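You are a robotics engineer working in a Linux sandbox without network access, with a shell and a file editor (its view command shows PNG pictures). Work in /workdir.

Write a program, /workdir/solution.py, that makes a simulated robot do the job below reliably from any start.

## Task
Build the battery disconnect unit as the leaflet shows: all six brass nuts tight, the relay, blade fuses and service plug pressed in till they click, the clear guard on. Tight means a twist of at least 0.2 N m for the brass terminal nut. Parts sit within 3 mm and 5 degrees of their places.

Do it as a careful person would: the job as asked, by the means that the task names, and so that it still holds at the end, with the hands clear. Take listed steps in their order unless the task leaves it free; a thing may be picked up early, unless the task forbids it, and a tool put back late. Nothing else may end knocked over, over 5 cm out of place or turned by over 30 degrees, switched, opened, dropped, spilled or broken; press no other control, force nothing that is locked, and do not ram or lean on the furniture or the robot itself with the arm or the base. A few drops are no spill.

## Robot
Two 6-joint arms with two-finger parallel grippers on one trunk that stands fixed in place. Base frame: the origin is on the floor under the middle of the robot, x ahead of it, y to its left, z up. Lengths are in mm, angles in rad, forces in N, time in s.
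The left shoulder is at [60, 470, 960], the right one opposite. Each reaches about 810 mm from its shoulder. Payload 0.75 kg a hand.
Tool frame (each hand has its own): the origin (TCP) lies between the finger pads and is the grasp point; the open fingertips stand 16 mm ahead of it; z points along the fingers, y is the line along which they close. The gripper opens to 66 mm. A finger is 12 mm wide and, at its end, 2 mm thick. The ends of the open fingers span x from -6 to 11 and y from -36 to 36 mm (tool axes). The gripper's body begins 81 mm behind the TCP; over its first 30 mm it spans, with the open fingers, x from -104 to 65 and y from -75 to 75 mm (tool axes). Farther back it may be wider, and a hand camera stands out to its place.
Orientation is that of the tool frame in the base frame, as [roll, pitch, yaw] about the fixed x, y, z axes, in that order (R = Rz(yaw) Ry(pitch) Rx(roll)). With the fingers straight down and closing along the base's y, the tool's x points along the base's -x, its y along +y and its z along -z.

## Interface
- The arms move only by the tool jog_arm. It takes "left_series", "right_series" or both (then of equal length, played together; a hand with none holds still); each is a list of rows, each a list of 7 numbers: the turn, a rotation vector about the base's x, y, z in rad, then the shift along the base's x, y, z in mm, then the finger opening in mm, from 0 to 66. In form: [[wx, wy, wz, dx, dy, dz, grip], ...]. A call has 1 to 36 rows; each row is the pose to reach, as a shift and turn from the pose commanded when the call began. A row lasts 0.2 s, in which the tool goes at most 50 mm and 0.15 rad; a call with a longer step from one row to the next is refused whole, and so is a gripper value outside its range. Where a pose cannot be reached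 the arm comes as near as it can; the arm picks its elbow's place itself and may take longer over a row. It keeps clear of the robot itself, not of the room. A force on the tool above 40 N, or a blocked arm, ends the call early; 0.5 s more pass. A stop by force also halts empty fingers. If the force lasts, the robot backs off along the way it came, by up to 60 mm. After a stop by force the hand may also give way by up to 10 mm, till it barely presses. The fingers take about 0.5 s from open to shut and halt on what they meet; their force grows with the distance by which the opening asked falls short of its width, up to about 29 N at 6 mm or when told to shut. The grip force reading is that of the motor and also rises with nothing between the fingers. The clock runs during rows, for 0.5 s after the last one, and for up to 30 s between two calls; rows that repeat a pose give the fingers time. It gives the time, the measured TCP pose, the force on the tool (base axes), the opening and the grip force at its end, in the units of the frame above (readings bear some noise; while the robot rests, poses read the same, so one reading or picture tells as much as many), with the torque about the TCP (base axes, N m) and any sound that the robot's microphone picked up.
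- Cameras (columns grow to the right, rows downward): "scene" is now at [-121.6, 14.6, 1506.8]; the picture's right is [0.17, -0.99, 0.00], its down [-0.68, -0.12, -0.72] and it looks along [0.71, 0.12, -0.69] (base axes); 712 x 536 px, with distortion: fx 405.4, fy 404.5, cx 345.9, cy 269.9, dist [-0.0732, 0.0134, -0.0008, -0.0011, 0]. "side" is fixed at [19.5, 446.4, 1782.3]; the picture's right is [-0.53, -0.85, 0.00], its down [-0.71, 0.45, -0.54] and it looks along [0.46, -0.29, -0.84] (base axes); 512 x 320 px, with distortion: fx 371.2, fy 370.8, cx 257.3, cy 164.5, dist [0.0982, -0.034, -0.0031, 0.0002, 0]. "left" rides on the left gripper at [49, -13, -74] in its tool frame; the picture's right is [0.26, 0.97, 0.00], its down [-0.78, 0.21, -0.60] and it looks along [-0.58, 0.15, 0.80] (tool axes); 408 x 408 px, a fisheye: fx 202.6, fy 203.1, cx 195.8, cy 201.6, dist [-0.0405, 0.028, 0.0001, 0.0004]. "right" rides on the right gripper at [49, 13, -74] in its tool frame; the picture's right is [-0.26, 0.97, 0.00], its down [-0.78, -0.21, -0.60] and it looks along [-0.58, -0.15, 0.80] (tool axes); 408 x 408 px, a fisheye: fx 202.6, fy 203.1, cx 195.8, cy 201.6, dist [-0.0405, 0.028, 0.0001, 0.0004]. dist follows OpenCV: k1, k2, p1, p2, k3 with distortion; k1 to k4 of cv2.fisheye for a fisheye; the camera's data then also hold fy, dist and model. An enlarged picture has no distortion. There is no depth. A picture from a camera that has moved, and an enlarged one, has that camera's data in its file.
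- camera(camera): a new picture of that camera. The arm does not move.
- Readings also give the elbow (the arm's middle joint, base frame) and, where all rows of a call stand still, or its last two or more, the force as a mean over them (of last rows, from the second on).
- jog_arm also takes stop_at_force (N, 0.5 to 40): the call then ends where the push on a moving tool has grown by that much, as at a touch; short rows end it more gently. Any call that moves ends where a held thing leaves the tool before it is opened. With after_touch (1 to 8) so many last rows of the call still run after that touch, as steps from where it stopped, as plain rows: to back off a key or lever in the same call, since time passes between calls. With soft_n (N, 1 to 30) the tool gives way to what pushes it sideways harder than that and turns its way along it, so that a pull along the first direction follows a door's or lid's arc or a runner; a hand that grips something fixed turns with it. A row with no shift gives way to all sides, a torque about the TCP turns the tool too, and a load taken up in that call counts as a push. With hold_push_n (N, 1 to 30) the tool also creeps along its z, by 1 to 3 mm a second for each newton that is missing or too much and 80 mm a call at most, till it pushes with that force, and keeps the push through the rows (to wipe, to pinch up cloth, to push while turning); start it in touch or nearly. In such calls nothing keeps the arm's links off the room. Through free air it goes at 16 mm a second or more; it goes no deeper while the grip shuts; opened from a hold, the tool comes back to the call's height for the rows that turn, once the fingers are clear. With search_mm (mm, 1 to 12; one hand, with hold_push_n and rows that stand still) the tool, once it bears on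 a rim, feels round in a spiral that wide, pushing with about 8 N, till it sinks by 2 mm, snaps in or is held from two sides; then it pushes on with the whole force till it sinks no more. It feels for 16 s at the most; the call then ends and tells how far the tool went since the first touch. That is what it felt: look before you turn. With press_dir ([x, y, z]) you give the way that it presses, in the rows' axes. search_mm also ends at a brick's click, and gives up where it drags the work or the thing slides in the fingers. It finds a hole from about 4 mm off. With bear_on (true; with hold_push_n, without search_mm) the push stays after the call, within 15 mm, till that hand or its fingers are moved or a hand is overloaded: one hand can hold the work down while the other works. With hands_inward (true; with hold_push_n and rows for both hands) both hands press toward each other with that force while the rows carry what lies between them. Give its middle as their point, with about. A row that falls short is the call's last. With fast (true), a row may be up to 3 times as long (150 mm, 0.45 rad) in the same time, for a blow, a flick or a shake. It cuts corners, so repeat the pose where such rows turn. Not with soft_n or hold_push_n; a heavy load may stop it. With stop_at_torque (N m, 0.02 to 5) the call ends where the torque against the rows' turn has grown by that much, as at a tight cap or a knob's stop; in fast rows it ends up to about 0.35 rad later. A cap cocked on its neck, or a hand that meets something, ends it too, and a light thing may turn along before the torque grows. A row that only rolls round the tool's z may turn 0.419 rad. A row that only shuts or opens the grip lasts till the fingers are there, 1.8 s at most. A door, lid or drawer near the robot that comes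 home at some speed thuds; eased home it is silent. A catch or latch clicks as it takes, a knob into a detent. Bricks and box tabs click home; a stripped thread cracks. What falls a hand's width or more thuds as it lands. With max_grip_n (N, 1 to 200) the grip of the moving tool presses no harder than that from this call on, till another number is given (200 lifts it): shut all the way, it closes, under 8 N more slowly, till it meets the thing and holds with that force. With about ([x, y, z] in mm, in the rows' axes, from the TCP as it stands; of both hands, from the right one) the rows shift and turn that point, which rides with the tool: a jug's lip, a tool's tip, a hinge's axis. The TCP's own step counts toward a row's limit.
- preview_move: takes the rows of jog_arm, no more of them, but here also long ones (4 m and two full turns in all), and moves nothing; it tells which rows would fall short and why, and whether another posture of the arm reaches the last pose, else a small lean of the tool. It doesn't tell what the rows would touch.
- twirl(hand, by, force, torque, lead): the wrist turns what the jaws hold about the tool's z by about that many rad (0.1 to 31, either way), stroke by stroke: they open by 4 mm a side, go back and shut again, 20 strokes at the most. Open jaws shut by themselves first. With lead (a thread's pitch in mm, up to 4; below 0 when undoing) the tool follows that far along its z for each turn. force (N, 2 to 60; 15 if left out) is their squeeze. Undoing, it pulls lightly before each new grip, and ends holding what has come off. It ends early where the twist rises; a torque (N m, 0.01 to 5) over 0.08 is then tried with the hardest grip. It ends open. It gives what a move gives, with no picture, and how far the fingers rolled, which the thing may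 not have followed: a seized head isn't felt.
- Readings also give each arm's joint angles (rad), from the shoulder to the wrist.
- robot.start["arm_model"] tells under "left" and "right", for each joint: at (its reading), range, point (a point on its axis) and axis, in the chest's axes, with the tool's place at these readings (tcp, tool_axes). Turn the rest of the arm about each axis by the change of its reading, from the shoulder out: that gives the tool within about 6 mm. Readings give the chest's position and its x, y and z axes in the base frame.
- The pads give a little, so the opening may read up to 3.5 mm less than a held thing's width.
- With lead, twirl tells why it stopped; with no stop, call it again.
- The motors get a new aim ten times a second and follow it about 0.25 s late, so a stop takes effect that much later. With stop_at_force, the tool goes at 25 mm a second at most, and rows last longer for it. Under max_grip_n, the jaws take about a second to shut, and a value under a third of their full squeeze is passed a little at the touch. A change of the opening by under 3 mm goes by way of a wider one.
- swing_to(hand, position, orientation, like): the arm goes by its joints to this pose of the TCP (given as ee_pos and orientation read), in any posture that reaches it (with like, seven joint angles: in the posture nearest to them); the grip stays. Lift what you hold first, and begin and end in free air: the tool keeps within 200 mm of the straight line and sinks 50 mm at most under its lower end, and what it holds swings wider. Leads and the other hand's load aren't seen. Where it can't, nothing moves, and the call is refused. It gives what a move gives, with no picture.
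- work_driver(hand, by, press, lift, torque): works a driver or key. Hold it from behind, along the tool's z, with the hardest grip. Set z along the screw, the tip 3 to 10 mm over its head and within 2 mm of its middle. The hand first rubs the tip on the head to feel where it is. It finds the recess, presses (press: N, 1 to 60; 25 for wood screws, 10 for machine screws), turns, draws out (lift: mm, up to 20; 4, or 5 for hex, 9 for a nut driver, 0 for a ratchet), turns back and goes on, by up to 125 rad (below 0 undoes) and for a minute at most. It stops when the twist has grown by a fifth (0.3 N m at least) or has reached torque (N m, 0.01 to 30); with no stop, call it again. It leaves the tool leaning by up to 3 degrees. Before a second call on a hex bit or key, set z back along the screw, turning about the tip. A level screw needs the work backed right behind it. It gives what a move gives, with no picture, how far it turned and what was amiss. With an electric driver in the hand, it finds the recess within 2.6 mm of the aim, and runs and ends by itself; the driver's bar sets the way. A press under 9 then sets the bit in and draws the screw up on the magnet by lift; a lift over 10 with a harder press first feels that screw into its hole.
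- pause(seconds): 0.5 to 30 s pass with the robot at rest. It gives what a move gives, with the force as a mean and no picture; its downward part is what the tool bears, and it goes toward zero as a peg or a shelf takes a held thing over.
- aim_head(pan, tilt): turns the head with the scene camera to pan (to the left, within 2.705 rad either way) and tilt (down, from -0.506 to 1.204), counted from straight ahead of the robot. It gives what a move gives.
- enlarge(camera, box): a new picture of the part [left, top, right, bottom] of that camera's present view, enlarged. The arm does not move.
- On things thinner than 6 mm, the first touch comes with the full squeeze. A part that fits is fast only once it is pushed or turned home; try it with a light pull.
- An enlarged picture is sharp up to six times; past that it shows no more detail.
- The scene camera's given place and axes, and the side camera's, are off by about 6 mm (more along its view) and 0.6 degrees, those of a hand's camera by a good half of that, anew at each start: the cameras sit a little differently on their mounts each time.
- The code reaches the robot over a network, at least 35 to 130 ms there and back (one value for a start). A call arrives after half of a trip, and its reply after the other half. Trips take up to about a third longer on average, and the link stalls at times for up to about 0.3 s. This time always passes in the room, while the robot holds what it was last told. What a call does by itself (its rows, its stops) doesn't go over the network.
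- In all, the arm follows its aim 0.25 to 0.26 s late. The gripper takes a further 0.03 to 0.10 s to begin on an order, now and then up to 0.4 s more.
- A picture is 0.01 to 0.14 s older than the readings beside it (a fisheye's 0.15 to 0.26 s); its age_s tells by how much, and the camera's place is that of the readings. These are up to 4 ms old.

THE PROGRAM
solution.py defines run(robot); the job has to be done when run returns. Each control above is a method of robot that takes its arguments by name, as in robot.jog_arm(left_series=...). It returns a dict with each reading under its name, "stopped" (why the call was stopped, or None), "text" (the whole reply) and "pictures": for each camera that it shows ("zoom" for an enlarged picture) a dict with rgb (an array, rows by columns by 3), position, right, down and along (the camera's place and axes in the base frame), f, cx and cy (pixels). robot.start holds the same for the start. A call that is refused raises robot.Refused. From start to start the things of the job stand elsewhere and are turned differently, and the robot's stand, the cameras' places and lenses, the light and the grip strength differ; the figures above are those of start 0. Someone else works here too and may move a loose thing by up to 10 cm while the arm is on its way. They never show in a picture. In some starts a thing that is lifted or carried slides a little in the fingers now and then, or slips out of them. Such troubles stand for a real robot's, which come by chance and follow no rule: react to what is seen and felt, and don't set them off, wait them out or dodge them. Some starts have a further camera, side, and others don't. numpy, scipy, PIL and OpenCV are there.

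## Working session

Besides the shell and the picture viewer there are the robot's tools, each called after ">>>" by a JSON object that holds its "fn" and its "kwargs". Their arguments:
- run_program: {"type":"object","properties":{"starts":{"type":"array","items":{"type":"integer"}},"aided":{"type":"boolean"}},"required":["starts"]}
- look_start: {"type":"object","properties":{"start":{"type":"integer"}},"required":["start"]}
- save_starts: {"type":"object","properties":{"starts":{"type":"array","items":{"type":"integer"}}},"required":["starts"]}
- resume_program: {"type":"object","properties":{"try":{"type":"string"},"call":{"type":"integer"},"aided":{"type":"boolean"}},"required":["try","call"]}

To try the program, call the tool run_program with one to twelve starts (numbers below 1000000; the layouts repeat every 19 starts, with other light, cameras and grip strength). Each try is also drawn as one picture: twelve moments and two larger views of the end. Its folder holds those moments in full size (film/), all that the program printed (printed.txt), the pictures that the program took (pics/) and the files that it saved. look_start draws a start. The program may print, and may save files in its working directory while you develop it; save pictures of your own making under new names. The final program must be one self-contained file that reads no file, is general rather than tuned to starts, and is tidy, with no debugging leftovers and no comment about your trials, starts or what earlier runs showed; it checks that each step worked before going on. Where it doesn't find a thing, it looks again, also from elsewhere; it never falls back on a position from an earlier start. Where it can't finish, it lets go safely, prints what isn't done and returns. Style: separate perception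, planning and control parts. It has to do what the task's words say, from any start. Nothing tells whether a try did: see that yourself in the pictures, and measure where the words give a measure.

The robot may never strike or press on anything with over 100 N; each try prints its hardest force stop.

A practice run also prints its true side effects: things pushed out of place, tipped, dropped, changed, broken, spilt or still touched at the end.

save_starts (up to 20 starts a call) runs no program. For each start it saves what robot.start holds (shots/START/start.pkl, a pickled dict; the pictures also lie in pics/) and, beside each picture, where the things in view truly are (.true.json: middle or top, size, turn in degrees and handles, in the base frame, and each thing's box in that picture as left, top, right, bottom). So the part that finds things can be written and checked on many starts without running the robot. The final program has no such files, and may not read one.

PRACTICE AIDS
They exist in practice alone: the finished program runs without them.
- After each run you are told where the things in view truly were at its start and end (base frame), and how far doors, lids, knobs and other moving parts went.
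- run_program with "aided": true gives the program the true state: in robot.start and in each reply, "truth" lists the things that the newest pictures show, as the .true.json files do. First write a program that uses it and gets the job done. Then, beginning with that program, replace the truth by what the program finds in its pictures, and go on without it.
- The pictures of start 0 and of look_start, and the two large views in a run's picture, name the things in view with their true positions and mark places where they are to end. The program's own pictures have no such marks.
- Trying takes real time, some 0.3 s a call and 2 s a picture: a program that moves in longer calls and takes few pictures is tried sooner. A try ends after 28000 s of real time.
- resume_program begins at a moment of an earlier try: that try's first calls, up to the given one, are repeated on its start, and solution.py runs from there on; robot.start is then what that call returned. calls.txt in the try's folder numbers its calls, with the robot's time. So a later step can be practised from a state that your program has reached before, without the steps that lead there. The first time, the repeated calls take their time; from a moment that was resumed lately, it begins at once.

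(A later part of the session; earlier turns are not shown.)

```bash
cd /workdir && cat src/g_control.py src/h_sight.py
```

```text
from b_kinematics import *  # build: drop
from c_fitting import *  # build: drop
from d_models import *  # build: drop
from collections import namedtuple  # build: import

# ----------------------------------------------------------------------------
# Control: moving a soft arm to where it truly is wanted
# ----------------------------------------------------------------------------

WIDEST = 66.0
MOST_ROWS = 36
BENT = 1.1      # with the elbow straighter than this, friction reads as a force near the stop's limit when the arm draws in


# grasp: the thing's pose in the tool frame; width: the opening's reading; origin: the thing's pose before it was taken.
Held = namedtuple("Held", "thing grasp width origin")


class Trouble(Exception):
    """A step did not go as planned."""


class Lost(Trouble):
    """A thing is not where it was believed to be."""


class Link:
    """The calls to the robot, and its latest readings."""

    def __init__(self, robot):
        self.robot, self.readings, self.lenses = robot, robot.start, robot.start["pictures"]
        self.sounds = []
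        self.calls = 0  # build: drop

    def call(self, name, **arguments):
        self.calls += 1  # build: drop
        try:
            reply = getattr(self.robot, name)(**arguments)
        except self.robot.Refused as refusal:
            raise Trouble(f"the robot refused {name}: {refusal}") from None
        self.sounds += [reply["heard"]] if reply.get("heard") else []
        if reply.get("heard") or reply.get("stopped") and "torque grew" not in reply["stopped"]:  # build: drop
            print("   !", self.calls, name, reply.get("heard"), reply.get("stopped"))  # build: drop
        if "left_ee_pos" in reply:
            self.readings = reply
        return reply

    def shot(self, camera, bounds=None):
        if bounds is None:
            return self.call("camera", camera=camera)["pictures"][camera]
        return self.call("enlarge", camera=camera, box=[int(round(b)) for b in bounds])["pictures"]["zoom"]

    def tool(self, side):
        R = Rotation.from_euler("xyz", self.readings[side + "_orientation"]).as_matrix()
        return make_pose(R, self.readings[side + "_ee_pos"])


class Arm:
    """One arm. A joint rests short of its command by its friction and load, so commands lead the joints' way by that much."""

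    STIFFNESS = 1e3 * np.array([120.0, 165.0, 220.0, 100.0, 100.0, 100.0])        # N mm for each rad

    def __init__(self, link, side):
        self.link, self.side, self.chain = link, side, Chain(side)
        camera = inverse(link.tool(side)) @ Picture.stated_pose(link.lenses[side])
        self.model = Calibration(self.chain, camera)
        self.command = None
        self.way = np.ones(6)      # +1 or -1: the way in which each joint last moved
        self.opening = WIDEST
        self.held = None

    def joints(self):
        return self.chain.solve(self.link.tool(self.side))

    def pose(self):
        return self.model.pose(self.joints())

    def eye(self):
        return self.pose() @ self.model.mount()

    def bodies(self, q=None, opening=None):
        """The upper arm, the forearm, the palm and the two fingers."""
        upper, fore, tool = self.model.links(self.joints() if q is None else q)
        return [Body(UPPER_ARM_SHAPE, upper), Body(FOREARM_SHAPE, fore)] + hand_bodies(self.side, tool, self.width() if opening is None else opening)

    def width(self):
        return self.link.readings[self.side + "_gripper_width"]

    def force(self):
        return np.array(self.link.readings[self.side + "_ft_force"])

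    def give(self, q, force, torque=(0, 0, 0)):
        """How far the joints give way when the tool exerts this force (N) and torque (N mm)."""
        return self.chain.jacobian(q).T @ np.r_[force, torque] / self.STIFFNESS

    def lead(self, q, way):
        upper, fore, tool = self.chain.links(q)
        out = np.array([math.cos(q[0]), self.chain.sign * math.sin(q[0]), 0])
        wrist, forearm, hand = (fore[:3, 3] - upper[:3, 3]) @ out / 100, FOREARM * fore[:3, 2] @ out / 100, WRIST_TO_TOOL * tool[:3, 2] @ out / 100
        sag = np.array([0, 0.55 - 5.37 * wrist, -1.9 - 1.74 * (forearm + 0.3 * hand), 0, -hand, 0])
        friction = np.array([1.6, 7.4 + 2.69 * wrist, 7.2, 0.5, 3.0, 1.0])
        return 1e-3 * (sag + way * friction) + self.give(q, UP * (self.held.thing.kind.weight if self.held else 0))

    def resync(self):
        """Makes the commanded pose known, as it is neither at the start nor after a stop."""
        self.command = self.joints() + self.lead(self.joints(), 0)
        T = self.chain.pose(self.command)
        self.link.call("swing_to", hand=self.side, position=T[:3, 3].tolist(),
                       orientation=Rotation.from_matrix(T[:3, :3]).as_euler("xyz").tolist())

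    def send(self, commands, opening=None, **options):
        """Commands these joint angles, a row each; a step that is too long for a row is cut up. Tells why it was stopped, if it was."""
        self.opening = self.opening if opening is None else float(np.clip(opening, 0, WIDEST))
        steps = [self.command]
        for command in np.clip(commands, JOINT_RANGE[:, 0] + 0.005, JOINT_RANGE[:, 1] - 0.005):
            step = self.chain.jacobian((steps[-1] + command) / 2) @ (command - steps[-1])
            count = int(max(norm(step[:3]) / 44, norm(step[3:]) / (0.138 if norm((command - steps[-1])[:5]) > 1e-9 else 0.41))) + 1
            steps += list(np.linspace(steps[-1], command, count + 1)[1:])
        return play({self: steps[1:]}, **options)

    def rows(self, commands):
        origin = self.chain.pose(self.command)
        return [np.roll(difference(self.chain.pose(q), origin), 3).tolist() + [self.opening] for q in commands]

    def take_stock(self, command, stop):
        """After a call: keeps track of the command, and of the thing in the hand."""
        self.command = command
        if stop:
            self.resync()
        if self.held:
            thing = self.held.thing
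            thing.pose = self.pose() @ self.held.grasp
            if self.width() < self.held.width - 4 or stop and "left the tool" in stop:
                self.held = None
                raise Lost(f"the {thing.kind.name} slipped from the {self.side} hand")

    def commands_for(self, targets):
        """The commands under which the joints pass through these angles."""
        commands, farthest = [], self.joints()
        for target in targets:
            moves = ((target - farthest) * self.way > 0) | (np.abs(target - farthest) > 0.0015)
            self.way = np.where(moves, np.where(target > farthest, 1.0, -1.0), self.way)
            farthest = np.where(moves, target, farthest)
            commands.append(target + self.lead(target, self.way))
        return np.array(commands)

    def follow(self, targets, opening=None, **options):
        """Passes through these joint angles, a row each, and comes to rest. Tells why it was stopped, if it was."""
        return self.send(self.commands_for(list(targets) + [targets[-1]]), opening, **options)

    def paced(self, waypoints, speed):
        """Joint angles, one set for each row, along waypoints at up to speed (mm/s), with a soft start and end."""
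        points = np.array([self.joints()] + list(waypoints))
        steps = [self.chain.jacobian((a + b) / 2) @ (b - a) for a, b in zip(points, points[1:])]
        speeds = np.minimum(speed, 25 + 350 * np.maximum(0, (points[1:, 2] + points[:-1, 2]) / 2 - 0.82))
        time = np.r_[0, np.cumsum([max(norm(s[:3]), 300 * norm(s[3:]), 1e-6) for s in steps] / speeds)]
        count = int(time[-1] / 0.2) + 2
        pace = np.minimum(1, np.minimum(np.arange(count) + 1, np.arange(count)[::-1] + 1) / 2)
        return list(np.array([np.interp(np.cumsum(pace) / pace.sum() * time[-1], time, column) for column in points.T]).T)

    def glide(self, waypoints, speed=190.0, opening=None):
        """Goes through joint waypoints in free air. Friction alone may stop a stretched arm, which then goes on more slowly."""
        waypoints = np.array(waypoints)
        for attempt in range(4):
            stop = self.follow(self.paced(waypoints, speed), opening)
            if not stop:
                return self.confirm(self.model.pose(waypoints[-1]), 12.0)
            waypoints, speed = waypoints[np.abs(waypoints - self.joints()).sum(1).argmin():], min(speed, 40) / 2
            if attempt and self.joints()[2] < BENT:
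                self._bend_elbow()
                waypoints = waypoints[np.argmax(np.r_[waypoints[:-1, 2] > BENT - 0.1, True]):]
        raise Trouble(f"the {self.side} arm was stopped: {stop}")

    def _bend_elbow(self):
        """Lifts by the shoulder, then bends the elbow: with one joint at a time the friction reads as less."""
        q = self.joints()
        bend = BENT - q[2]
        for step in ((-0.6 * bend - 0.04, -0.02), (0.02, bend)):
            q = q + (0, *step, 0, -sum(step), 0)
            self.follow(self.paced([q], 40))

    def line(self, *poses):
        """Joint waypoints along straight lines from where the tool is through poses."""
        waypoints, last = [], self.pose()
        for T in poses:
            step = difference(T, last)
            count = int(max(norm(step[:3]) / 5, norm(step[3:]) / 0.05)) + 1
            waypoints += [nudge(last, step * (k + 1) / count) for k in range(count)]
            last = T
        return list(self.model.solve(np.array(waypoints)))

    def settle(self, T, within=1.3, tries=3):
        """Each command lands with an error of its own: goes to T again till the readings say that the tool is near."""
        aim = T
        for _ in range(tries):
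            miss = difference(T, self.pose())
            if norm(miss[:3]) < within:
                break
            aim = nudge(aim, 0.35 * miss)
            self.follow([self.model.solve(aim)])
        self.confirm(T, 3.5)

    def confirm(self, T, within):
        if norm(difference(T, self.pose())[:3]) > within:
            raise Trouble(f"the {self.side} hand did not get to where it was sent")

    def press(self, T, force):
        """Goes on to the pose T, and bears down there with this force."""
        commands = list(self.commands_for(self.paced(self.line(T), 15)))
        push = self.give(self.model.solve(T), -force * UP)
        return self.send(commands + [commands[-1] + share * push for share in np.r_[np.linspace(0, 1, int(force / 2.5) + 2)[1:], 1]])

    def ease(self, q=None):
        """Takes the push off the joints, so that they stay where they are, or creep toward q."""
        q = self.joints() if q is None else q
        self.send([q + self.lead(q, 0)])

    def grip(self, opening, **options):
        """Moves only the fingers."""
        self.send([self.command], opening, **options)


def play(commands, **options):
    """Sends each arm its joint commands, as many for one as for the other. Tells why they were stopped, if they were."""
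    link = next(iter(commands)).link
    for first in range(0, max(map(len, commands.values())), MOST_ROWS):
        batches = {arm: steps[first:first + MOST_ROWS] for arm, steps in commands.items()}
        stop = link.call("jog_arm", **{arm.side + "_series": arm.rows(batch) for arm, batch in batches.items()}, **options)["stopped"]
        for arm, batch in batches.items():
            arm.take_stock(batch[-1], stop)
        if stop:
            return stop
    return None
from f_world import *  # build: drop
from g_control import *  # build: drop

# ----------------------------------------------------------------------------
# Perception: taking pictures and measuring in them
# ----------------------------------------------------------------------------

HEAD_AIM = dict(pan=0.0, tilt=0.85)
SURVEYED = np.array(list(itertools.product((235, 880), (-690, 690), (740, 800))), float)


class Eyes:
    """The head's camera, which stays as it is aimed, and the cameras of the hands."""

    def __init__(self, link, world, arms):
        self.link, self.world, self.arms = link, world, arms
        self.head = None

    def robot(self):
        return [body for arm in self.arms for body in arm.bodies()]

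    def scene(self):
        return self.world.bodies() + self.world.furniture + self.robot()

    def survey(self):
        """One sharp picture of the whole bench."""
        if self.head is None:
            self.link.call("aim_head", **HEAD_AIM)
        wide = self.link.shot("scene")
        self.head = self.head or Frame(Picture.stated_pose(wide))
        picture = Picture(wide, self.head)
        pixels = np.clip(picture.project(SURVEYED), 0, picture.size)
        tile = np.round(picture.size / 5.5)
        starts = [np.linspace(a, b - t, int((b - a - t) / (t - 12)) + 2) for a, b, t in zip(pixels.min(0), pixels.max(0), tile)]
        tiles = [self.link.shot("scene", (u, v, u + tile[0], v + tile[1])) for v in starts[1] for u in starts[0]]
        return Picture(stitched(tiles, wide), self.head)

    def _close_up(self, camera, frame, points, margin):
        lens = Picture(self.link.lenses[camera], frame)
        pixels = np.clip(lens.project((points[:, None] + margin * np.vstack([np.eye(3), -np.eye(3)])).reshape(-1, 3)), 0, lens.size)
        size = lens.size * np.clip((np.ptp(pixels, axis=0) / lens.size).max(), 1 / 6, 1)
        if size[0] > 0.55 * lens.size[0]:
            return Picture(self.link.shot(camera), frame)
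        low = np.clip((pixels.min(0) + pixels.max(0) - size) / 2, 0, lens.size - size)
        return Picture(self.link.shot(camera, np.r_[low, low + size]), frame)

    def from_head(self, points, margin=10.0):
        return self._close_up("scene", self.head, points, margin)

    def from_hand(self, arm, points=None, margin=5.0, frame=None):
        """The hand's picture of these points, or its whole picture."""
        frame = frame or Frame(arm.eye())
        return Picture(self.link.shot(arm.side), frame) if points is None else self._close_up(arm.side, frame, points, margin)

    def take_bearings(self, arm):
        """Finds where the hand's camera is from the chassis and the mats, and corrects the arm's model. Tells whether it could."""
        q, frame = arm.joints(), Frame(arm.eye())
        doubt = arm.model.doubt(q)
        frame.belief, frame.weight = frame.pose.copy(), np.linalg.inv(2 * doubt)
        wide, marks = self.from_hand(arm, frame=frame), [self.world.chassis] + self.world.trays
        pairs, scene = [(wide, body) for body in marks], self.scene()
        if np.trace(doubt[3:, 3:]) > DEG ** 2:
            for step in (3, 2):
                Fit(pairs, [frame], scene, 400).run((step,), search=True)
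        Fit(pairs, [frame], scene, 600).run((2, 1))
        close = self.from_hand(arm, apply(self.world.chassis.pose, [(-60, -75, 30), (60, -75, 30), (0, 36, 60)]), frame=frame)
        frame.expect(3, DEG)
        fit = Fit(pairs + [(close, self.world.chassis)], [frame], scene, 900).run((1, 1))
        quality, count = fit.quality(self.world.chassis)
        self.last = fit, quality, count  # build: drop
        if quality > 0.3 and count > 100:
            arm.model.learn(q, frame.pose, frame.covariance)
            return True
        return False

    def share_seen(self, frame, body, points=None):
        """The share of a body, or of some points, that nothing else hides from a camera."""
        points = apply(body.pose, body.shape.skin(body.shape.radius / 4)) if points is None else points
        sight = points - frame.pose[:3, 3]
        far = cast_rays([other for other in self.scene() if other is not body], frame.pose[:3, 3], unit(sight))[0]
        return float(np.mean(far > np.linalg.norm(sight, axis=1) - 3))

    def inspect(self, thing, arm):
        """Measures anew where a loose thing lies, from a hand and from the head. Tells whether it is still about there."""
        others, kind = [body for body in self.scene() if body is not thing], thing.kind
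        pictures, search = [], None
        if self.share_seen(self.head, thing) > 0.5:
            pictures.append(self.from_head(thing.corners(), 15))
            plain = apply(thing.pose, kind.plain.skin(kind.plain.radius / 6))
            if self.share_seen(self.head, thing, plain) > 0.6 and not self.world.over_chassis(thing):
                search = self.world.search_at(self.world.coloured(pictures[0], others), kind, pictures[0].project(plain.mean(0)))
        pictures.append(self.from_hand(arm, thing.corners(), 10))
        merit, seen = self.world.best_of(kind, [thing.pose], pictures, others, search)
        self.note(seen.debug[2], f"inspect {kind.name} {merit:.2f}")  # build: drop
        found = merit > (0.1 if search else 0.18)
        if found:
            thing.pose = kind.nearest(seen.pose, thing.pose)
        return found

    def _with_head(self, thing, points, pictures):
        """Adds the head's picture of these points if enough of the thing shows. Gives the frames that are then free."""
        if self.share_seen(self.head, thing) < 0.25:
            return []
        pictures.append(self.from_head(points, 15))
        pictures[-1].frame = Frame(self.head.pose).expect(0.7, 0.01 * DEG)
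        return [pictures[-1].frame]

    def _refit(self, thing, arm, guesses, spread, turn, axes=np.eye(3)):
        """Fits a thing near each of the guessed poses, give or take spread and turn, or more if need be. Keeps the best, and tells how well it fits."""
        corners = np.vstack([apply(T, thing.shape.hull) for T in guesses])
        pictures, fits = [self.from_hand(arm, corners, 8)], []
        frames = self._with_head(thing, corners, pictures)
        for leeway in (0, 1, 3):
            for guess in guesses if leeway < 3 or max(fits)[1] < 0.36 else ():
                for frame in frames:
                    frame.pose = frame.belief.copy()
                thing.pose = guess
                for searching, steps in ((leeway > 0, (0.5 + 0.5 * leeway, 0.5)), (False, (0.4, 0.2))):
                    thing.expect(np.multiply(spread, leeway if searching else 1), turn * (leeway if searching else 1), axes=axes)
                    fit = Fit([(picture, thing) for picture in pictures], [thing] + frames, self.scene(), 400).run(steps, searching, thing.middle())
                strain, quality = difference(thing.pose, guess), fit.quality()[0]
                fits.append((quality - min(0.15, 0.01 * strain @ thing.weight @ strain), quality, len(fits), thing.pose))
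                thing.debug = fit if max(fits) is fits[-1] else thing.debug  # build: drop
        _, quality, _, thing.pose = max(fits)
        self.note(thing.debug, f"refit {thing.kind.name} {max(fits)[2]}")  # build: drop
        return quality

    def see_held(self, arm, others=()):
        """Measures how the thing lies in the hand: about as believed, or in one of the other grasps. Tells whether it is there."""
        thing, tool = arm.held.thing, arm.pose()
        quality = self._refit(thing, arm, [tool @ grasp for grasp in (arm.held.grasp, *others)], (2, 1, 2), np.array([2, 4, 2]) * DEG, tool[:3, :3])
        print("   held q %.2f" % quality, difference(inverse(tool) @ thing.pose, arm.held.grasp) * [1, 1, 1, 57, 57, 57])  # build: drop
        arm.held = arm.held._replace(grasp=inverse(tool) @ thing.pose)
        return quality > 0.25

    def see_left(self, arm, thing):
        """Measures where a thing lies that the hand has just let go of. Tells whether it is about where it was left."""
        before = thing.pose  # build: drop
        quality = self._refit(thing, arm, [thing.pose], 2.0, 3 * DEG)
        print("   left q %.2f" % quality, difference(thing.pose, before) * [1, 1, 1, 57, 57, 57])  # build: drop
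        return quality > 0.25

    def see_seat(self, arm, sights):
        """Measures the held thing and the chassis together, round these points. Gives the chassis' pose as the arm's model sees it."""
        thing, tool, frame = arm.held.thing, arm.pose(), Frame(arm.eye())
        pictures = [self.from_hand(arm, point[None], 22, frame) for point in sights if self.share_seen(frame, thing, point + 12 * np.vstack([np.eye(3), -np.eye(3)])) > 0.3]
        pictures.append(self.from_hand(arm, frame=frame))
        chassis = Thing(CHASSIS, self.world.chassis.pose).expect(1.0, 0.2 * DEG)
        thing.expect((0.7, 0.4, 0.7), np.array([0.7, 1.5, 0.7]) * DEG, axes=tool[:3, :3])
        free = [thing, chassis] + self._with_head(thing, sights, pictures)
        scene = [chassis if body is self.world.chassis else body for body in self.scene()]
        fit = Fit(list(itertools.product(pictures, (thing, chassis))), free, scene, 400).run((0.5, 0.25, 0.2), at=thing.middle())
        self.note(fit, f"seat {thing.kind.name}")  # build: drop
        arm.held = arm.held._replace(grasp=inverse(tool) @ thing.pose)
        return chassis.pose

    def see_chassis(self, spread=2.0):
        """Measures anew, from the head, where the chassis stands."""
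        chassis = Thing(CHASSIS, self.world.chassis.pose)
        picture = self.from_head(chassis.corners(), 3 * spread)
        scene = [chassis if body is self.world.chassis else body for body in self.scene()]
        for searching, size in ((True, spread), (False, 1.0)):
            chassis.expect((size, size, 0.02), (1e-5, 1e-5, 0.5 * size * DEG))
            fit = Fit([(picture, chassis)], [chassis], scene, 1200).run((max(1, size / 2), 0.6), searching, chassis.middle())
        self.note(fit, "chassis")  # build: drop
        print("   chassis q %.2f" % fit.quality()[0], (difference(chassis.pose, self.world.chassis.pose) * [1, 1, 1, 57, 57, 57])[[0, 1, 5]])  # build: drop
        if fit.quality()[0] > 0.25:
            self.world.move_chassis(chassis.pose)
        return fit.quality()[0] > 0.25

    def take_stock(self, kinds=PARTS):
        """Surveys the bench: forgets the loose things that are gone from their spots, and seeks those of these kinds that are missing."""
        picture, robot = self.survey(), self.robot()
        held = [arm.held.thing for arm in self.arms if arm.held]
        for thing in [thing for thing in self.world.things if not thing.place and thing not in held]:
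            if self.share_seen(self.head, thing) > 0.5 and not self.world.shows(picture, thing, [body for body in self.scene() if body is not thing]):
                print("   gone:", thing.kind.name)  # build: drop
                self.world.things.remove(thing)
        self.world.find(picture, kinds, robot)
        __import__("rig").keep_scene(picture, self)  # build: drop

    def note(self, fit, text):  # build: drop
        import rig  # build: drop
        rig.show(fit, text)  # build: drop
```

```bash
cd /workdir && cat src/j_skills.py src/k_job.py
```

```text
from i_planning import *  # build: drop

# ----------------------------------------------------------------------------
# Control: the skills
# ----------------------------------------------------------------------------

TWIST = 0.24        # a nut is turned till it resists with this torque (N m)
TOW_FORCE = 7.0     # what each hand pulls with to slide the chassis (N)


class Worker:
    """The robot at its bench."""

    def __init__(self, robot):
        self.link, self.world = Link(robot), World()
        self.arms = [Arm(self.link, side) for side in SIDES]
        self.eyes, self.planner = Eyes(self.link, self.world, self.arms), Planner(self.world, self.arms)

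    def say(self, *words):  # build: drop
        print(f"[{self.link.calls} {self.link.readings['clock']:.0f}s c{__import__('time').process_time():.0f} f{__import__('rig')._n[0]}]", *words)  # build: drop

    # Getting about

    @staticmethod
    def rest_posture(arm):
        return arm.chain.solve(make_pose(tool_axes(0, 0, math.pi), (270, -610 * arm.chain.sign, 1020)))

    def clear_view(self):
        """Takes both arms out of the head's view, before anything is known of the bench."""
        for arm in self.arms:
            arm.resync()
            arm.glide([self.planner.lifted(arm, arm.joints(), 1020), self.rest_posture(arm)])

    def travel(self, arm, q, opening=None):
        opening = arm.opening if opening is None else opening
        arm.glide(self.planner.route(arm, q, max(opening, arm.width()), arm.held), 120 if arm.held else 190, opening)

    def park(self, arm):
        if np.abs(arm.joints() - self.rest_posture(arm)).max() > 0.1:
            self.travel(arm, self.rest_posture(arm))

    def make_way(self, arm=None):
        for other in self.arms:
            if other is not arm:
                self.park(other)

    def back_off(self, arm, upward=False):
        """Draws the hand back along its fingers, or straight up, as far as the arm allows."""
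        T = arm.pose()
        poses = np.array([shift(z=LIFT * share) @ T if upward else backed(T, HOVER * share) for share in np.linspace(1, 0.3, 8)])
        arm.glide(arm.line(poses[np.argmax(np.r_[joint_slack(arm.model.solve(poses[:-1])) > -0.05, True])]), 60)

    def calibrate(self, arm, views=9):
        """Looks at the chassis from the postures in which the arm's model is least sure."""
        lookouts = self.planner.lookouts(arm, apply(self.world.chassis.pose, (0, 0, 40)))
        for _ in range(2 * views):
            if len(arm.model.sightings) >= views or not lookouts:
                break
            if arm.model.sightings:
                k = np.argmax([np.linalg.slogdet(arm.model.doubt(q))[1] - 0.15 * norm(q - arm.joints()) for q in lookouts])
            else:
                k = np.argmin([arm.model.pose(q)[2, 2] + abs(q[3]) + abs(q[5]) / 3 for q in lookouts])
            self.travel(arm, lookouts.pop(k), WIDEST)
            self.eyes.take_bearings(arm)
        if len(arm.model.sightings) < 4:
            raise Trouble(f"the {arm.side} hand's camera could not find the chassis")
        self.say("calibrated", len(arm.model.sightings), np.abs(arm.model.misses()[:, :3]).max(1))  # build: drop
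        self.park(arm)

    def look_from_near(self, point):
        """Brings the nearer arm's camera to where it sees a point well. Gives the arm."""
        arm = min(self.arms, key=lambda arm: norm(arm.chain.shoulder - point))
        lookouts = self.planner.lookouts(arm, point)
        if not lookouts:
            raise Trouble("no hand can get a look at that spot")
        self.make_way(arm)
        self.travel(arm, min(lookouts, key=lambda q: norm((arm.model.pose(q) @ arm.model.mount())[:3, 3] - point - 100 * UP)), WIDEST)
        return arm

    # Taking and leaving

    def take(self, move):
        """Picks a thing up. Tells whether it lay as the move was planned for; if not, it is left lying."""
        arm, thing, planned = move.arm, move.thing, move.thing.pose
        self.make_way(arm)
        self.travel(arm, arm.model.solve(backed(planned @ move.pick)), move.opening)
        if not self.eyes.inspect(thing, arm):
            raise Lost(f"the {thing.kind.name} is not where it was")
        far, turn = thing.kind.off(thing.pose, planned)
        T = self.planner.off_the_ground(thing, thing.pose @ move.pick, move.opening)
        self.say("take", thing.kind.name, arm.side, "off %.1f %.1f tilt %.0f up %.1f" % (far, turn / DEG, 180 - tilt_of(T) / DEG, (T - thing.pose @ move.pick)[2, 3]))  # build: drop
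        if far > 4 or turn > 9 * DEG or joint_slack(arm.model.solve(T)) < -0.005:
            return False
        arm.glide(arm.line(backed(T, HOVER - 10), T), 40)
        arm.settle(T)
        found = inverse(arm.pose()) @ thing.pose
        print("   at grasp", difference(arm.pose(), T) * [1, 1, 1, 57, 57, 57], end=" ")  # build: drop
        arm.grip(0)
        print("width", arm.width(), move.width, self.link.readings[arm.side + "_finger_force"])  # build: drop
        skewed = not np.allclose(move.pick, move.hold)
        if not -5 < arm.width() - move.width < 3 + 8 * skewed:
            raise Trouble(f"the fingers did not close on the {thing.kind.name}")
        centre = apply(found @ move.hold, PINCH)
        centred = shift(y=-centre[1]) @ found
        arm.held = Held(thing, turned_about(centred, rotation_between((found @ move.hold)[:3, 1], Y_AXIS), centre * (1, 0, 1)), arm.width() - 8 * skewed, thing.pose)
        self.back_off(arm, upward=True)
        if not self.eyes.see_held(arm, [centred, blend(centred, arm.held.grasp, 0.5)] * skewed):
            raise Trouble(f"the {thing.kind.name} is not in the hand as it should be")
        return True

    def let_go(self, arm):
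        arm.held = None
        arm.grip(arm.width() + 9)
        self.back_off(arm)

    def set_down(self, arm, pose):
        """Puts the held thing on the bench."""
        thing = arm.held.thing
        self.travel(arm, arm.model.solve(shift(z=25) @ pose @ inverse(arm.held.grasp)))
        self.eyes.see_held(arm)
        T = self.planner.off_the_ground(thing, shift(z=-0.8) @ pose @ inverse(arm.held.grasp), arm.width() + 5)
        arm.glide(arm.line(shift(z=15) @ T, T), 30)
        self.let_go(arm)
        if not (self.eyes.see_left(arm, thing) or self.eyes.inspect(thing, arm)):
            raise Lost(f"the {thing.kind.name} is not where it was set down")

    # Fitting

    def aim(self, arm, goal, place):
        """Brings the held thing just over its goal on the chassis. Gives the chassis' pose as the arm's model sees it."""
        chassis, over = self.world.chassis.pose, shift(z=place.depth + 5) @ goal
        if not self.eyes.see_held(arm):
            raise Trouble(f"the {place.name} is not in the hand as it should be")
        for _ in range(3):
            T = chassis @ over @ inverse(arm.held.grasp)
            arm.glide(arm.line(T), 30)
            arm.confirm(T, 9.0)
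            chassis = self.eyes.see_seat(arm, apply(chassis @ goal, place.sights))
            change = difference(chassis @ over @ inverse(arm.held.grasp), T)
            print("   aim", change * [1, 1, 1, 57, 57, 57], difference(chassis, self.world.chassis.pose)[:3])  # build: drop
            if norm(change[:3]) < 1.5 and norm(change[3:]) < 1.5 * DEG:
                break
        return chassis

    def enter(self, arm, chassis, goal, place):
        """Lowers the held thing onto its place, a little aside at each new attempt. Tells whether it went in."""
        for k in range(6):
            aside = shift(*0.55 * math.sqrt(k) * np.array([math.cos(2.4 * k), math.sin(2.4 * k)]))
            above, below = (chassis @ aside @ shift(z=place.depth + z) @ goal @ inverse(arm.held.grasp) for z in (3.5, -place.entered - 3.5))
            arm.follow(arm.paced(arm.line(above, below), 12))
            off = difference(inverse(chassis) @ arm.held.thing.pose, goal)
            print("   enter", k, place.depth, off * [1, 1, 1, 57, 57, 57], arm.force())  # build: drop
            if off[2] < place.depth - place.entered + 0.25 * min(k, 3):
                return True
        return False

    def push_home(self, arm, chassis, goal, place):
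        """Takes the held thing down to its goal, and presses it there till it clicks, if it is one that does. Tells whether it got there."""
        for force in (0, 6, 12, 17, 22, 27) if place.clicks else () if place.kind is NUT else (2,):
            stop = arm.press(chassis @ goal @ inverse(arm.held.grasp), force)
            print("   press", force, difference(inverse(chassis) @ arm.held.thing.pose, goal) * [1, 1, 1, 57, 57, 57], arm.force(), self.link.sounds)  # build: drop
            if stop or "snap" in self.link.sounds:
                break
        height = (inverse(chassis) @ arm.held.thing.pose - goal)[2, 3]
        return place.kind is NUT or height < 3.2 or "snap" in self.link.sounds

    def seat(self, arm, goal, place):
        """Puts the held thing into its place, at the pose goal on the chassis, and lets go of it."""
        thing, over = arm.held.thing, self.world.chassis.pose @ shift(z=place.depth + 16) @ goal
        for _ in range(3):
            self.travel(arm, arm.model.solve(over @ inverse(arm.held.grasp)))
            chassis = self.aim(arm, goal, place)
            self.link.sounds.clear()
            if self.enter(arm, chassis, goal, place) and self.push_home(arm, chassis, goal, place):
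                break
            arm.glide(arm.line(shift(z=(over - thing.pose)[2, 3]) @ arm.pose()), 30)
        else:
            raise Trouble(f"the {place.name} did not go in")
        pinch = apply(inverse(arm.held.grasp), PINCH)
        arm.ease()
        self.let_go(arm)
        if place.clicks and "snap" in self.link.sounds:
            thing.pose = self.world.chassis.pose @ goal
        else:
            seen = self.eyes.see_left(arm, thing)
            off, lean = apply(inverse(chassis) @ thing.pose, pinch) - apply(goal, pinch), tilt_of(inverse(chassis @ goal) @ thing.pose)
            self.say("seated", place.name, seen, off, "lean %.1f" % (lean / DEG), self.link.sounds)  # build: drop
            if not seen or norm(off[:2]) > 3.0 or off[2] > (place.depth - 0.3 if place.kind is NUT else 2.6) or lean > 5 * DEG:
                raise Trouble(f"the {place.name} does not sit in its place")
        thing.place = place

    def screw(self, nut):
        """Turns a nut that sits on its stud, stroke by stroke, till it is tight."""
        end = (self.world.chassis.pose @ nut.place.pose)[:3, 3]
        arm, poses = self.planner.strokes(nut, end)
        self.make_way(arm)
        self.travel(arm, arm.model.solve(backed(shift(*nut.pose[:3, 3]) @ poses[0], 32)), NUT_OPENING)
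        if not self.eyes.see_left(arm, nut):
            nut.place = None
            raise Lost("the nut is no longer on its stud")
        centre, upright = nut.pose[:3, 3].copy(), poses[0, 2, 2] < -0.999
        self.say("strokes", arm.side, len(poses), "tilt %.0f" % (180 - tilt_of(poses[0]) / DEG), centre - end)  # build: drop
        arm.glide(arm.line(backed(shift(*centre) @ poses[0], 25), shift(*centre) @ poses[0]), 40)
        turns, stops, drop = 0.0, 0, PITCH * STROKE_STEP / 360
        while stops < 2 and turns < 10:
            free = int((centre[2] - end[2] - 1.7) / drop)
            brisk = upright and free > 8 and not stops
            stroke = shift(*centre) @ (poses[:free] @ shift(PINCH[0]) if brisk else poses[:MOST_ROWS - 1])
            stops = stops + 1 if self._stroke(arm, stroke, brisk) else 0
            turns += (len(stroke) - 1) * STROKE_STEP / 360
            centre[2] = max(centre[2] - drop * (len(stroke) - 1), end[2])
        self.back_off(arm)
        nut.pose = make_pose(nut.pose[:3, :3], np.r_[centre[:2], end[2]])
        seen = self.eyes.see_left(arm, nut)
        self.say("screwed %.1f turns" % turns, stops, seen, nut.pose[:3, 3] - end)  # build: drop
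        if stops < 2 or not seen or nut.pose[2, 3] > end[2] + 2.5:
            raise Trouble(f"the {nut.place.name} did not get tight")

    def _stroke(self, arm, poses, brisk):
        """Turns the nut through these poses of the tool, if brisk by the wrist alone, and goes back with open fingers. Tells whether it resisted."""
        postures = arm.model.solve(poses)
        if np.abs(postures[:, 5] - arm.joints()[5]).argmin():
            arm.follow(postures[:np.abs(postures[:, 5] - arm.joints()[5]).argmin() + 1][::-1])
        arm.settle(poses[0], 1.6, 2)
        if brisk:
            arm.ease(postures[0])
        arm.grip(0)
        width = arm.width()  # build: drop
        if arm.width() < 20:
            raise Trouble("the fingers missed the nut")
        commands = [np.r_[arm.command[:5], postures[-1, 5]]] if brisk else arm.commands_for(list(postures[1:]) + [postures[-1]])
        stop = arm.send(commands, stop_at_torque=TWIST)
        print("   stroke", brisk, "%.0f/%.0f" % (abs(arm.joints()[5] - postures[0, 5]) / DEG, (len(poses) - 1) * 7.5), width, arm.width(), bool(stop), arm.force(), apply(arm.pose(), PINCH * (not brisk, 0, 1)) - apply(poses[0], PINCH * (not brisk, 0, 1))) if stop or len(poses) > 20 else None  # build: drop
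        arm.grip(NUT_OPENING)
        if brisk and not stop:
            arm.send([np.r_[arm.command[:5], postures[0, 5]]])
        return bool(stop) and "torque grew" in stop

    def tow(self, goal):
        """Slides the chassis to the pose goal, with a hand on a post at either side."""
        tools, way = self.planner.tow_holds(goal), (goal - self.world.chassis.pose)[:3, 3]
        for arm, T in zip(self.arms, tools):
            self.travel(arm, arm.model.solve(backed(T)), 36)
            arm.glide(arm.line(T), 40)
            arm.settle(T)
            arm.grip(0)
            self.say("tow grip", arm.width(), arm.joints()[2])  # build: drop
            if not 14 < arm.width() < 27:
                raise Trouble("the fingers did not close on a post")
        shares, commands = np.r_[0, 0, np.linspace(0, 1, int(norm(way) / 3) + 2), 1], {}
        for arm in self.arms:
            postures = arm.model.solve(np.array([shift(*way * share) @ arm.pose() for share in shares]))
            commands[arm] = arm.commands_for(postures) + [arm.give(q, TOW_FORCE * min(1, k / 3) * unit(way)) for k, q in enumerate(postures)]
        stop = play(commands)
        gone = np.mean([(arm.pose() - T)[:3, 3] for arm, T in zip(self.arms, tools)], 0)
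        self.say("towed", way, gone, stop, [arm.force() for arm in self.arms])  # build: drop
        self.world.move_chassis(shift(*gone[:2]) @ self.world.chassis.pose)
        for arm in self.arms:
            arm.ease()
            arm.grip(36)
        for arm in self.arms:
            self.back_off(arm)
        self.make_way()
        if not self.eyes.see_chassis(4.0):
            raise Lost("the chassis is not where it was left")
from j_skills import *  # build: drop
import contextlib  # build: import

# ----------------------------------------------------------------------------
# The job
# ----------------------------------------------------------------------------


class Job(Worker):
    ATTEMPTS = 8

    def __init__(self, robot):
        super().__init__(robot)
        self.done, self.shunned, self.keep_off = [], [], []

    def steps(self):
        """The steps in the leaflet's order, by name."""
        steps = {"chassis": self.bring_chassis}
        for place in PLACES:
            steps[place.name] = functools.partial(self.fit, place)
            if place.kind is NUT:
                steps[place.name + " tight"] = functools.partial(self.tighten, place)
        return steps

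    def run(self):
        try:
            if not self.world.chassis:
                self.prepare()
                __import__("rig").checkpoint(self, "cal")  # build: drop
            for name, step in self.steps().items():
                if name not in self.done:
                    self.say("==", name)  # build: drop
                    self.persist(step)
                    self.done.append(name)
                    __import__("rig").checkpoint(self, name.replace(" ", "_"))  # build: drop
        except Trouble as trouble:
            print(f"Giving up: {trouble}.")
        self.finish()
        left = [name for name in self.steps() if name not in self.done]
        print("Not done: " + ", ".join(left) + "." if left else "The disconnect unit is built.")

    def prepare(self):
        """Finds the bench and the things on it, and learns where the hands truly are."""
        self.clear_view()
        for _ in range(3):
            picture = self.eyes.survey()
            if self.world.lay_out(picture):
                break
        else:
            raise Trouble("the chassis is not to be seen")
        self.world.find(picture, PARTS)
        for arm in self.arms:
            self.calibrate(arm)

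    def persist(self, step):
        """Does a step; after any trouble the hands are cleared and the bench is looked over anew."""
        for attempt in range(self.ATTEMPTS):
            try:
                if attempt:
                    self.recover()
                return step()
            except Trouble as trouble:
                print(f"Trouble: {trouble}.")
                self.say("trouble")  # build: drop
        raise Trouble("the step failed again and again")

    def clear_hand(self, arm, for_good=False):
        """Sets down what the hand holds, or opens it, and takes it out of the way. What has nowhere to lie stays in it, or for good goes back."""
        if arm.held:
            self.back_off(arm, upward=True)
            self.eyes.see_held(arm)
            rest = self.planner.put_away(arm, self.keep_off)
            if rest is not None or for_good:
                self.set_down(arm, arm.held.origin if rest is None else rest)
        elif np.abs(arm.joints() - self.rest_posture(arm)).max() > 0.1:
            self.let_go(arm)
        self.park(arm)

    def recover(self):
        for arm in self.arms:
            self.clear_hand(arm)
        self.eyes.see_chassis()
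        self.eyes.take_stock()

    def finish(self):
        for arm, _ in itertools.product(self.arms if self.world.chassis else (), range(3)):
            with contextlib.suppress(Trouble):
                self.clear_hand(arm, True)

    def carry_out(self, move, place=None):
        """Does a planned move, or what of it the thing's true pose allows. A move that fails is shunned till the thing lies otherwise."""
        self.shunned.append(move)
        if not self.take(move):
            self.shunned.pop()
            return
        arm, thing = move.arm, move.thing
        fits = self.planner.putting_costs(arm, move.goal[None])[0] < np.inf
        rest = None if fits else self.planner.put_away(arm, self.keep_off)
        self.say("did not fit", rest is None) if not fits else None  # build: drop
        if rest is None and move.final:
            self.seat(arm, inverse(self.world.chassis.pose) @ move.goal, place)
        else:
            self.set_down(arm, move.goal if rest is None else rest)
        if fits:
            self.shunned = [other for other in self.shunned if other.thing is not thing]

    def bring_chassis(self):
        """Draws the chassis within both arms' reach, after moving what is in its way or on the wrong side."""
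        for _ in range(4):
            goal = self.planner.chassis_goal()
            if norm((goal - self.world.chassis.pose)[:3, 3]) < 12:
                self.keep_off = []
                return
            self.keep_off = [self.planner.lane(goal)]
            self.stage(goal, self.keep_off[0])
            self.make_way()
            self.eyes.take_stock()
            if not any(lies_in(thing, self.keep_off[0]) for thing in self.world.things):
                self.tow(goal)
        raise Trouble("the chassis is not yet within reach")

    def stage(self, goal, lane):
        things = self.planner.allotment(goal)
        for k, place in sorted(((k, p) for k, p in enumerate(PLACES) if p.name in things), key=lambda kp: not lies_in(things[kp[1].name], lane)):
            ends = self.planner.ends(place, goal, self.planner.foreseen(goal, PLACES[:k]))[0]
            for _ in range(5):
                move = self.planner.staging_move(things[place.name], ends, lane, self.shunned)
                if not move:
                    break
                self.carry_out(move)

    def thing_for(self, place):
        """The loose thing that goes to a place. One that is missing is sought anew."""
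        for search in (self.recover, functools.partial(self.seek, place.kind), None):
            thing = self.planner.allotment(self.world.chassis.pose).get(place.name)
            if thing:
                return thing
            if search:
                search()
        raise Trouble(f"no {place.kind.name} is to be found")

    def seek(self, kind):
        pass

    def fit(self, place):
        if any(thing.place is place for thing in self.world.things):
            return
        self.eyes.see_chassis(1.0)
        for arm in self.arms:
            if arm.held and arm.held.thing.kind is place.kind:
                goals = np.array([place.pose @ make_pose(turn) for turn in place.kind.turns])
                return self.seat(arm, goals[self.planner.putting_costs(arm, self.world.chassis.pose @ goals, True).argmin()], place)
        for _ in range(10):
            thing = self.thing_for(place)
            move = self.planner.next_move(thing, place, self.shunned)
            self.say("plan %.1f" % self.planner.cost, move and (move.final, move.arm.side))  # build: drop
            if move:
                self.carry_out(move, place)
            elif not self.eyes.inspect(thing, self.look_from_near(thing.middle())):
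                raise Lost(f"the {place.kind.name} is not where it was")
            if thing.place:
                return
        raise Trouble(f"there is no way to get the {place.name} into its place")

    def tighten(self, place):
        self.fit(place)
        self.screw(next(thing for thing in self.world.things if thing.place is place))


def run(robot):
    Job(robot).run()
```

```bash
cd /workdir && cat dev/rig.py; cat tmp/det.sh; cat tmp/t16.py; cat tmp/t36.py; cat dev/scenes.py; cat tmp/e1.py; cat tmp/lg.sh; cat py
```

```text
"""helpers for experiments with the real modules"""
import sys,pickle,time,os,glob,io
sys.path[:0]=['/workdir/dev','/workdir/src','/workdir/tmp']
try:
    from k_job import *
except ModuleNotFoundError:
    from j_skills import *
from viz import overlay,label,sheet,plot
np.set_printoptions(precision=2,suppress=True,linewidth=200)
K=np.r_[1,1,1,57.3,57.3,57.3]
def things(r):
    t=r['truth']; return t['things'] if isinstance(t,dict) else t
def _named():
    N={}
    for k in [CHASSIS,*TRAYS,*PARTS]: N['kind '+k.name]=k; N['shape '+k.name]=k.shape
    for p in PLACES: N['place '+p.name]=p
    N['none']=None; N['deck']=DECK; N['leaflet']=LEAFLET; N['tub']=TUB
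    return N
class _P(pickle.Pickler):
    def persistent_id(self,o): return 'none' if isinstance(o,(Fit,Picture)) else self.ids.get(id(o))
class _U(pickle.Unpickler):
    def persistent_load(self,n): return self.named[n]
def checkpoint(w,tag):
    for t in w.world.things+[w.world.chassis]: t.debug=None
    w.eyes.last=None
    N=_named(); N['robot']=w.link.robot; N['holds']=w.planner.holds
    with open(f'ck_{w.link.calls:04d}_{tag}.pkl','wb') as f:
        p=_P(f); p.ids={id(v):k for k,v in N.items() if v is not None}; p.dump(w)
def restore(robot,path):
    w=_restore(robot,path)
    for a in w.arms: a.way=np.where(a.way>0,1.,-1.)
    w.link.__dict__.setdefault("sounds",[])
    return w
def _restore(robot,path):
    path=sorted(glob.glob(path if path[0]=='/' else '/workdir/runs/'+path))[-1]
    with open(path,'rb') as f:
        u=_U(f); u.named=_named(); u.named['robot']=robot; u.named['holds']=functools.cache(Holds); w=u.load()
    if robot is not None and 'left_ee_pos' in robot.start:
        d=max(norm(np.array(robot.start[s+'_ee_pos'])-w.link.readings[s+'_ee_pos']) for s in SIDES)
        if d>0.3: print('RESTORE differs',d)
    return w
_n=[0]
def show(fit,tag,size=360,bodies=None):
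    """saves the overlays of a fit"""
    ims=[]
    for pic in dict.fromkeys(p for p,b in fit.pairs):
        bs=[b for p,b in fit.pairs if p is pic]
        ims.append(label(overlay(pic,bs,fit.scene(pic),size,'all',most=500),tag+' '+' '.join('%.2f/%d'%fit.quality(b,pic) for b in bs[:3])))
    _n[0]+=1; cv2.imwrite(f'f{_n[0]:03d}_{tag.split()[0]}.jpg',np.hstack(ims)[...,::-1])
def snap(pics,tag,size=400):
    ims=[label(cv2.resize(p.rgb,(int(size*p.size[0]/p.size[1]),size),interpolation=cv2.INTER_AREA),tag) for p in pics]
    _n[0]+=1; cv2.imwrite(f'f{_n[0]:03d}_{tag.split()[0]}.jpg',np.hstack(ims)[...,::-1])
def keep_scene(pic,eyes):
    _n[0]+=1; k=1400/pic.size[0]; im=cv2.resize(np.minimum(pic.rgb,255).astype(np.uint8),None,fx=k,fy=k,interpolation=cv2.INTER_AREA)
    for t in eyes.world.things:
        cv2.polylines(im,[cv2.convexHull((pic.project(t.corners())*k).astype(np.int32))],True,(0,255,255) if t.place else (255,0,255),1)
    cv2.imwrite(f'f{_n[0]:03d}_stock.jpg',im[...,::-1])
def start_number(): return int(os.getcwd().split('start')[-1])
def go(w):
    import resource,traceback
    try: w.run()
    except Exception: traceback.print_exc(file=sys.stdout); print('CRASH')
    print('rss',resource.getrusage(0).ru_maxrss//1024,'cpu %.0f'%time.process_time()); print('\n'*3+' '*2500)

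# ---- logging of moves (dev only)
LOG=[]
def _patch():
    follow,confirm=Arm.follow,Arm.confirm
    def f(s,targets,opening=None,**o):
        q0=s.joints(); held=s.held; r=None
        try:
            r=follow(s,targets,opening,**o); return r
        finally:
            LOG.append(dict(call=s.link.calls,side=s.side,q0=q0,target=np.array(targets[-1]),n=len(targets),command=np.array(s.command),way=s.way.copy(),q=s.joints(),held=held and held.thing.kind.name,
                grasp=held and held.grasp,force=s.force(),stop=r,who=[sys._getframe(k).f_code.co_name for k in (1,2,3)]))
    def c(s,T,within):
        d=difference(T,s.pose())
        if norm(d[:3])>min(within,3.0): print('   miss',sys._getframe(1).f_code.co_name,sys._getframe(2).f_code.co_name,d*K,'q',s.joints(),'dq',1e3*(s.model.solve(T)-s.joints()),'way',s.way,'F',s.force())
        return confirm(s,T,within)
    Arm.follow,Arm.confirm=f,c
_patch()
_go=go
def go(w):
    _go(w); pickle.dump(LOG,open('log.pkl','wb'))
#!/bin/bash
cd /workdir; a=(); b=(); i=0; for s in "$@"; do if (( i++ % 2 )); then a+=($s); else b+=($s); fi; done
./py tmp/t35.py ${a[@]} > tmp/d1.txt 2>&1 & ./py tmp/t35.py ${b[@]} > tmp/d2.txt 2>&1; wait; cat tmp/d1.txt tmp/d2.txt | sort -n
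from rig import *
from f_world import *
S=pickle.load(open('tmp/scenes.pkl','rb'))
for s in map(int,sys.argv[1:]):
    z,T,th,Tc=S[s]; pic=Picture(z); w=World(); t=time.time()
    w.lay_out(pic); t1=time.time()-t
    A=Tc@inverse(w.chassis.pose)
    print(s,'bench',w.bench_z.round(1),'cam err',difference(A@pic.pose,T)*K,'trays',[ (A@b.pose)[:2,3].round(1) for b in w.trays],round(t1,1))
    w.find(pic,PARTS); print('time',round(time.time()-t,1),'missing',[k.name for k in PARTS if len(w.of_kind(k))<k.count])
    ims=[]
    for b in sorted(w.things,key=lambda b:PARTS.index(b.kind)):
        ims.append(label(overlay(pic,[b],w.bodies(),220),f'{b.kind.name} {b.round}\nq {b.debug[0]:.2f} m {b.debug[1]:.2f} tilt {tilt_of(b.pose)/DEG:.0f}'))
    sheet(ims,6,f'tmp/det{s}.png')
from rig import *
S=[(s,)+x for s in map(int,sys.argv[1:]) for x in pickle.load(open(f'tmp/det{s}.pkl','rb'))['stats']]
for k in PARTS:
    T=[x for x in S if x[1]==k.name and x[5]<18]; F=[x for x in S if x[1]==k.name and x[5]>40]
    f=lambda x:'%d:%.2f/%.2f'%(x[0],x[3],x[4])
    print(k.name,'\n  true low q',[f(x) for x in sorted(T,key=lambda x:x[3])[:6]],'low m',[f(x) for x in sorted(T,key=lambda x:x[4])[:3]],'\n  false',[f(x) for x in sorted(F,key=lambda x:-x[3])[:4]],[f(x) for x in sorted(F,key=lambda x:-x[2])[:4]])
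"""re-stitches the first survey of a run; truth by layout"""
from rig import *
import json
from PIL import Image
def load_shot(f):
    j=json.load(open(f[:-4]+'.json')); j['rgb']=np.array(Image.open(f).convert('RGB')); return j
def survey_of(d):
    fs=sorted(glob.glob(d+'/pics/*.png'),key=lambda f:int(os.path.basename(f).split('_')[0]))
    k=[i for i,f in enumerate(fs) if f.endswith('_zoom.png')][0]; wide=load_shot(fs[k-1]); assert fs[k-1].endswith('scene.png'); tiles=[]
    while k<len(fs) and fs[k].endswith('_zoom.png'): tiles.append(load_shot(fs[k])); k+=1
    return stitched(tiles,wide)
def truth_of(s): return pickle.load(open(sorted(glob.glob(f'/workdir/runs/*_start{s%19}/scene.pkl'))[-1],'rb'))[1]
def scene(s):
    p=f'/workdir/tmp/scene{s}.pkl'
    if not os.path.exists(p):
        d=[d for d in sorted(glob.glob(f'/workdir/runs/*_start{s}')) if (s>=19 or os.path.exists(d+'/scene.pkl'))][-1]
        pickle.dump(survey_of(d),open(p,'wb'))
    return pickle.load(open(p,'rb')),truth_of(s)
import re
def sub(f,a,b,n=1):
    p='/workdir/src/'+f; s=open(p).read(); assert s.count(a)>=1,(f,a[:60]); assert n!=1 or s.count(a)==1,(f,a[:60],s.count(a)); open(p,'w').write(s.replace(a,b))
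def between(f,a,b,new):
    p='/workdir/src/'+f; s=open(p).read(); i=s.index(a); j=s.index(b,i+1) if b else len(s); open(p,'w').write(s[:i]+new+s[j:])
#!/bin/bash
# usage: lg.sh RUN [starts]  -> troubles with their step
r=$1; shift
for d in $(if [ $# -gt 0 ]; then for s in $@; do echo runs/${r}_start$s; done; else ls -d runs/${r}_start*; fi); do echo "## $d"; awk '/\] ==/{step=$0; shown=0} /^Trouble|^Giving|^Not done|^The disc|^rss|CRASH|Error|did not fit|   ! .*(limit|left the|thud|block|crack)/{ if(!shown){print step; shown=1}; getline nx; if ($0 ~ /^Trouble/) print "  ",substr($0,10,90),substr(nx,1,index(nx,"]")); else {print "  ",substr($0,1,130); if (nx ~ /^Trouble|^Not done|^rss/) print "  ",substr(nx,1,130)} }' $d/printed.txt; done
#!/bin/bash
export OPENBLAS_NUM_THREADS=1 PYTHONPATH=/workdir/dev:$PYTHONPATH
exec python3 "$@"
```

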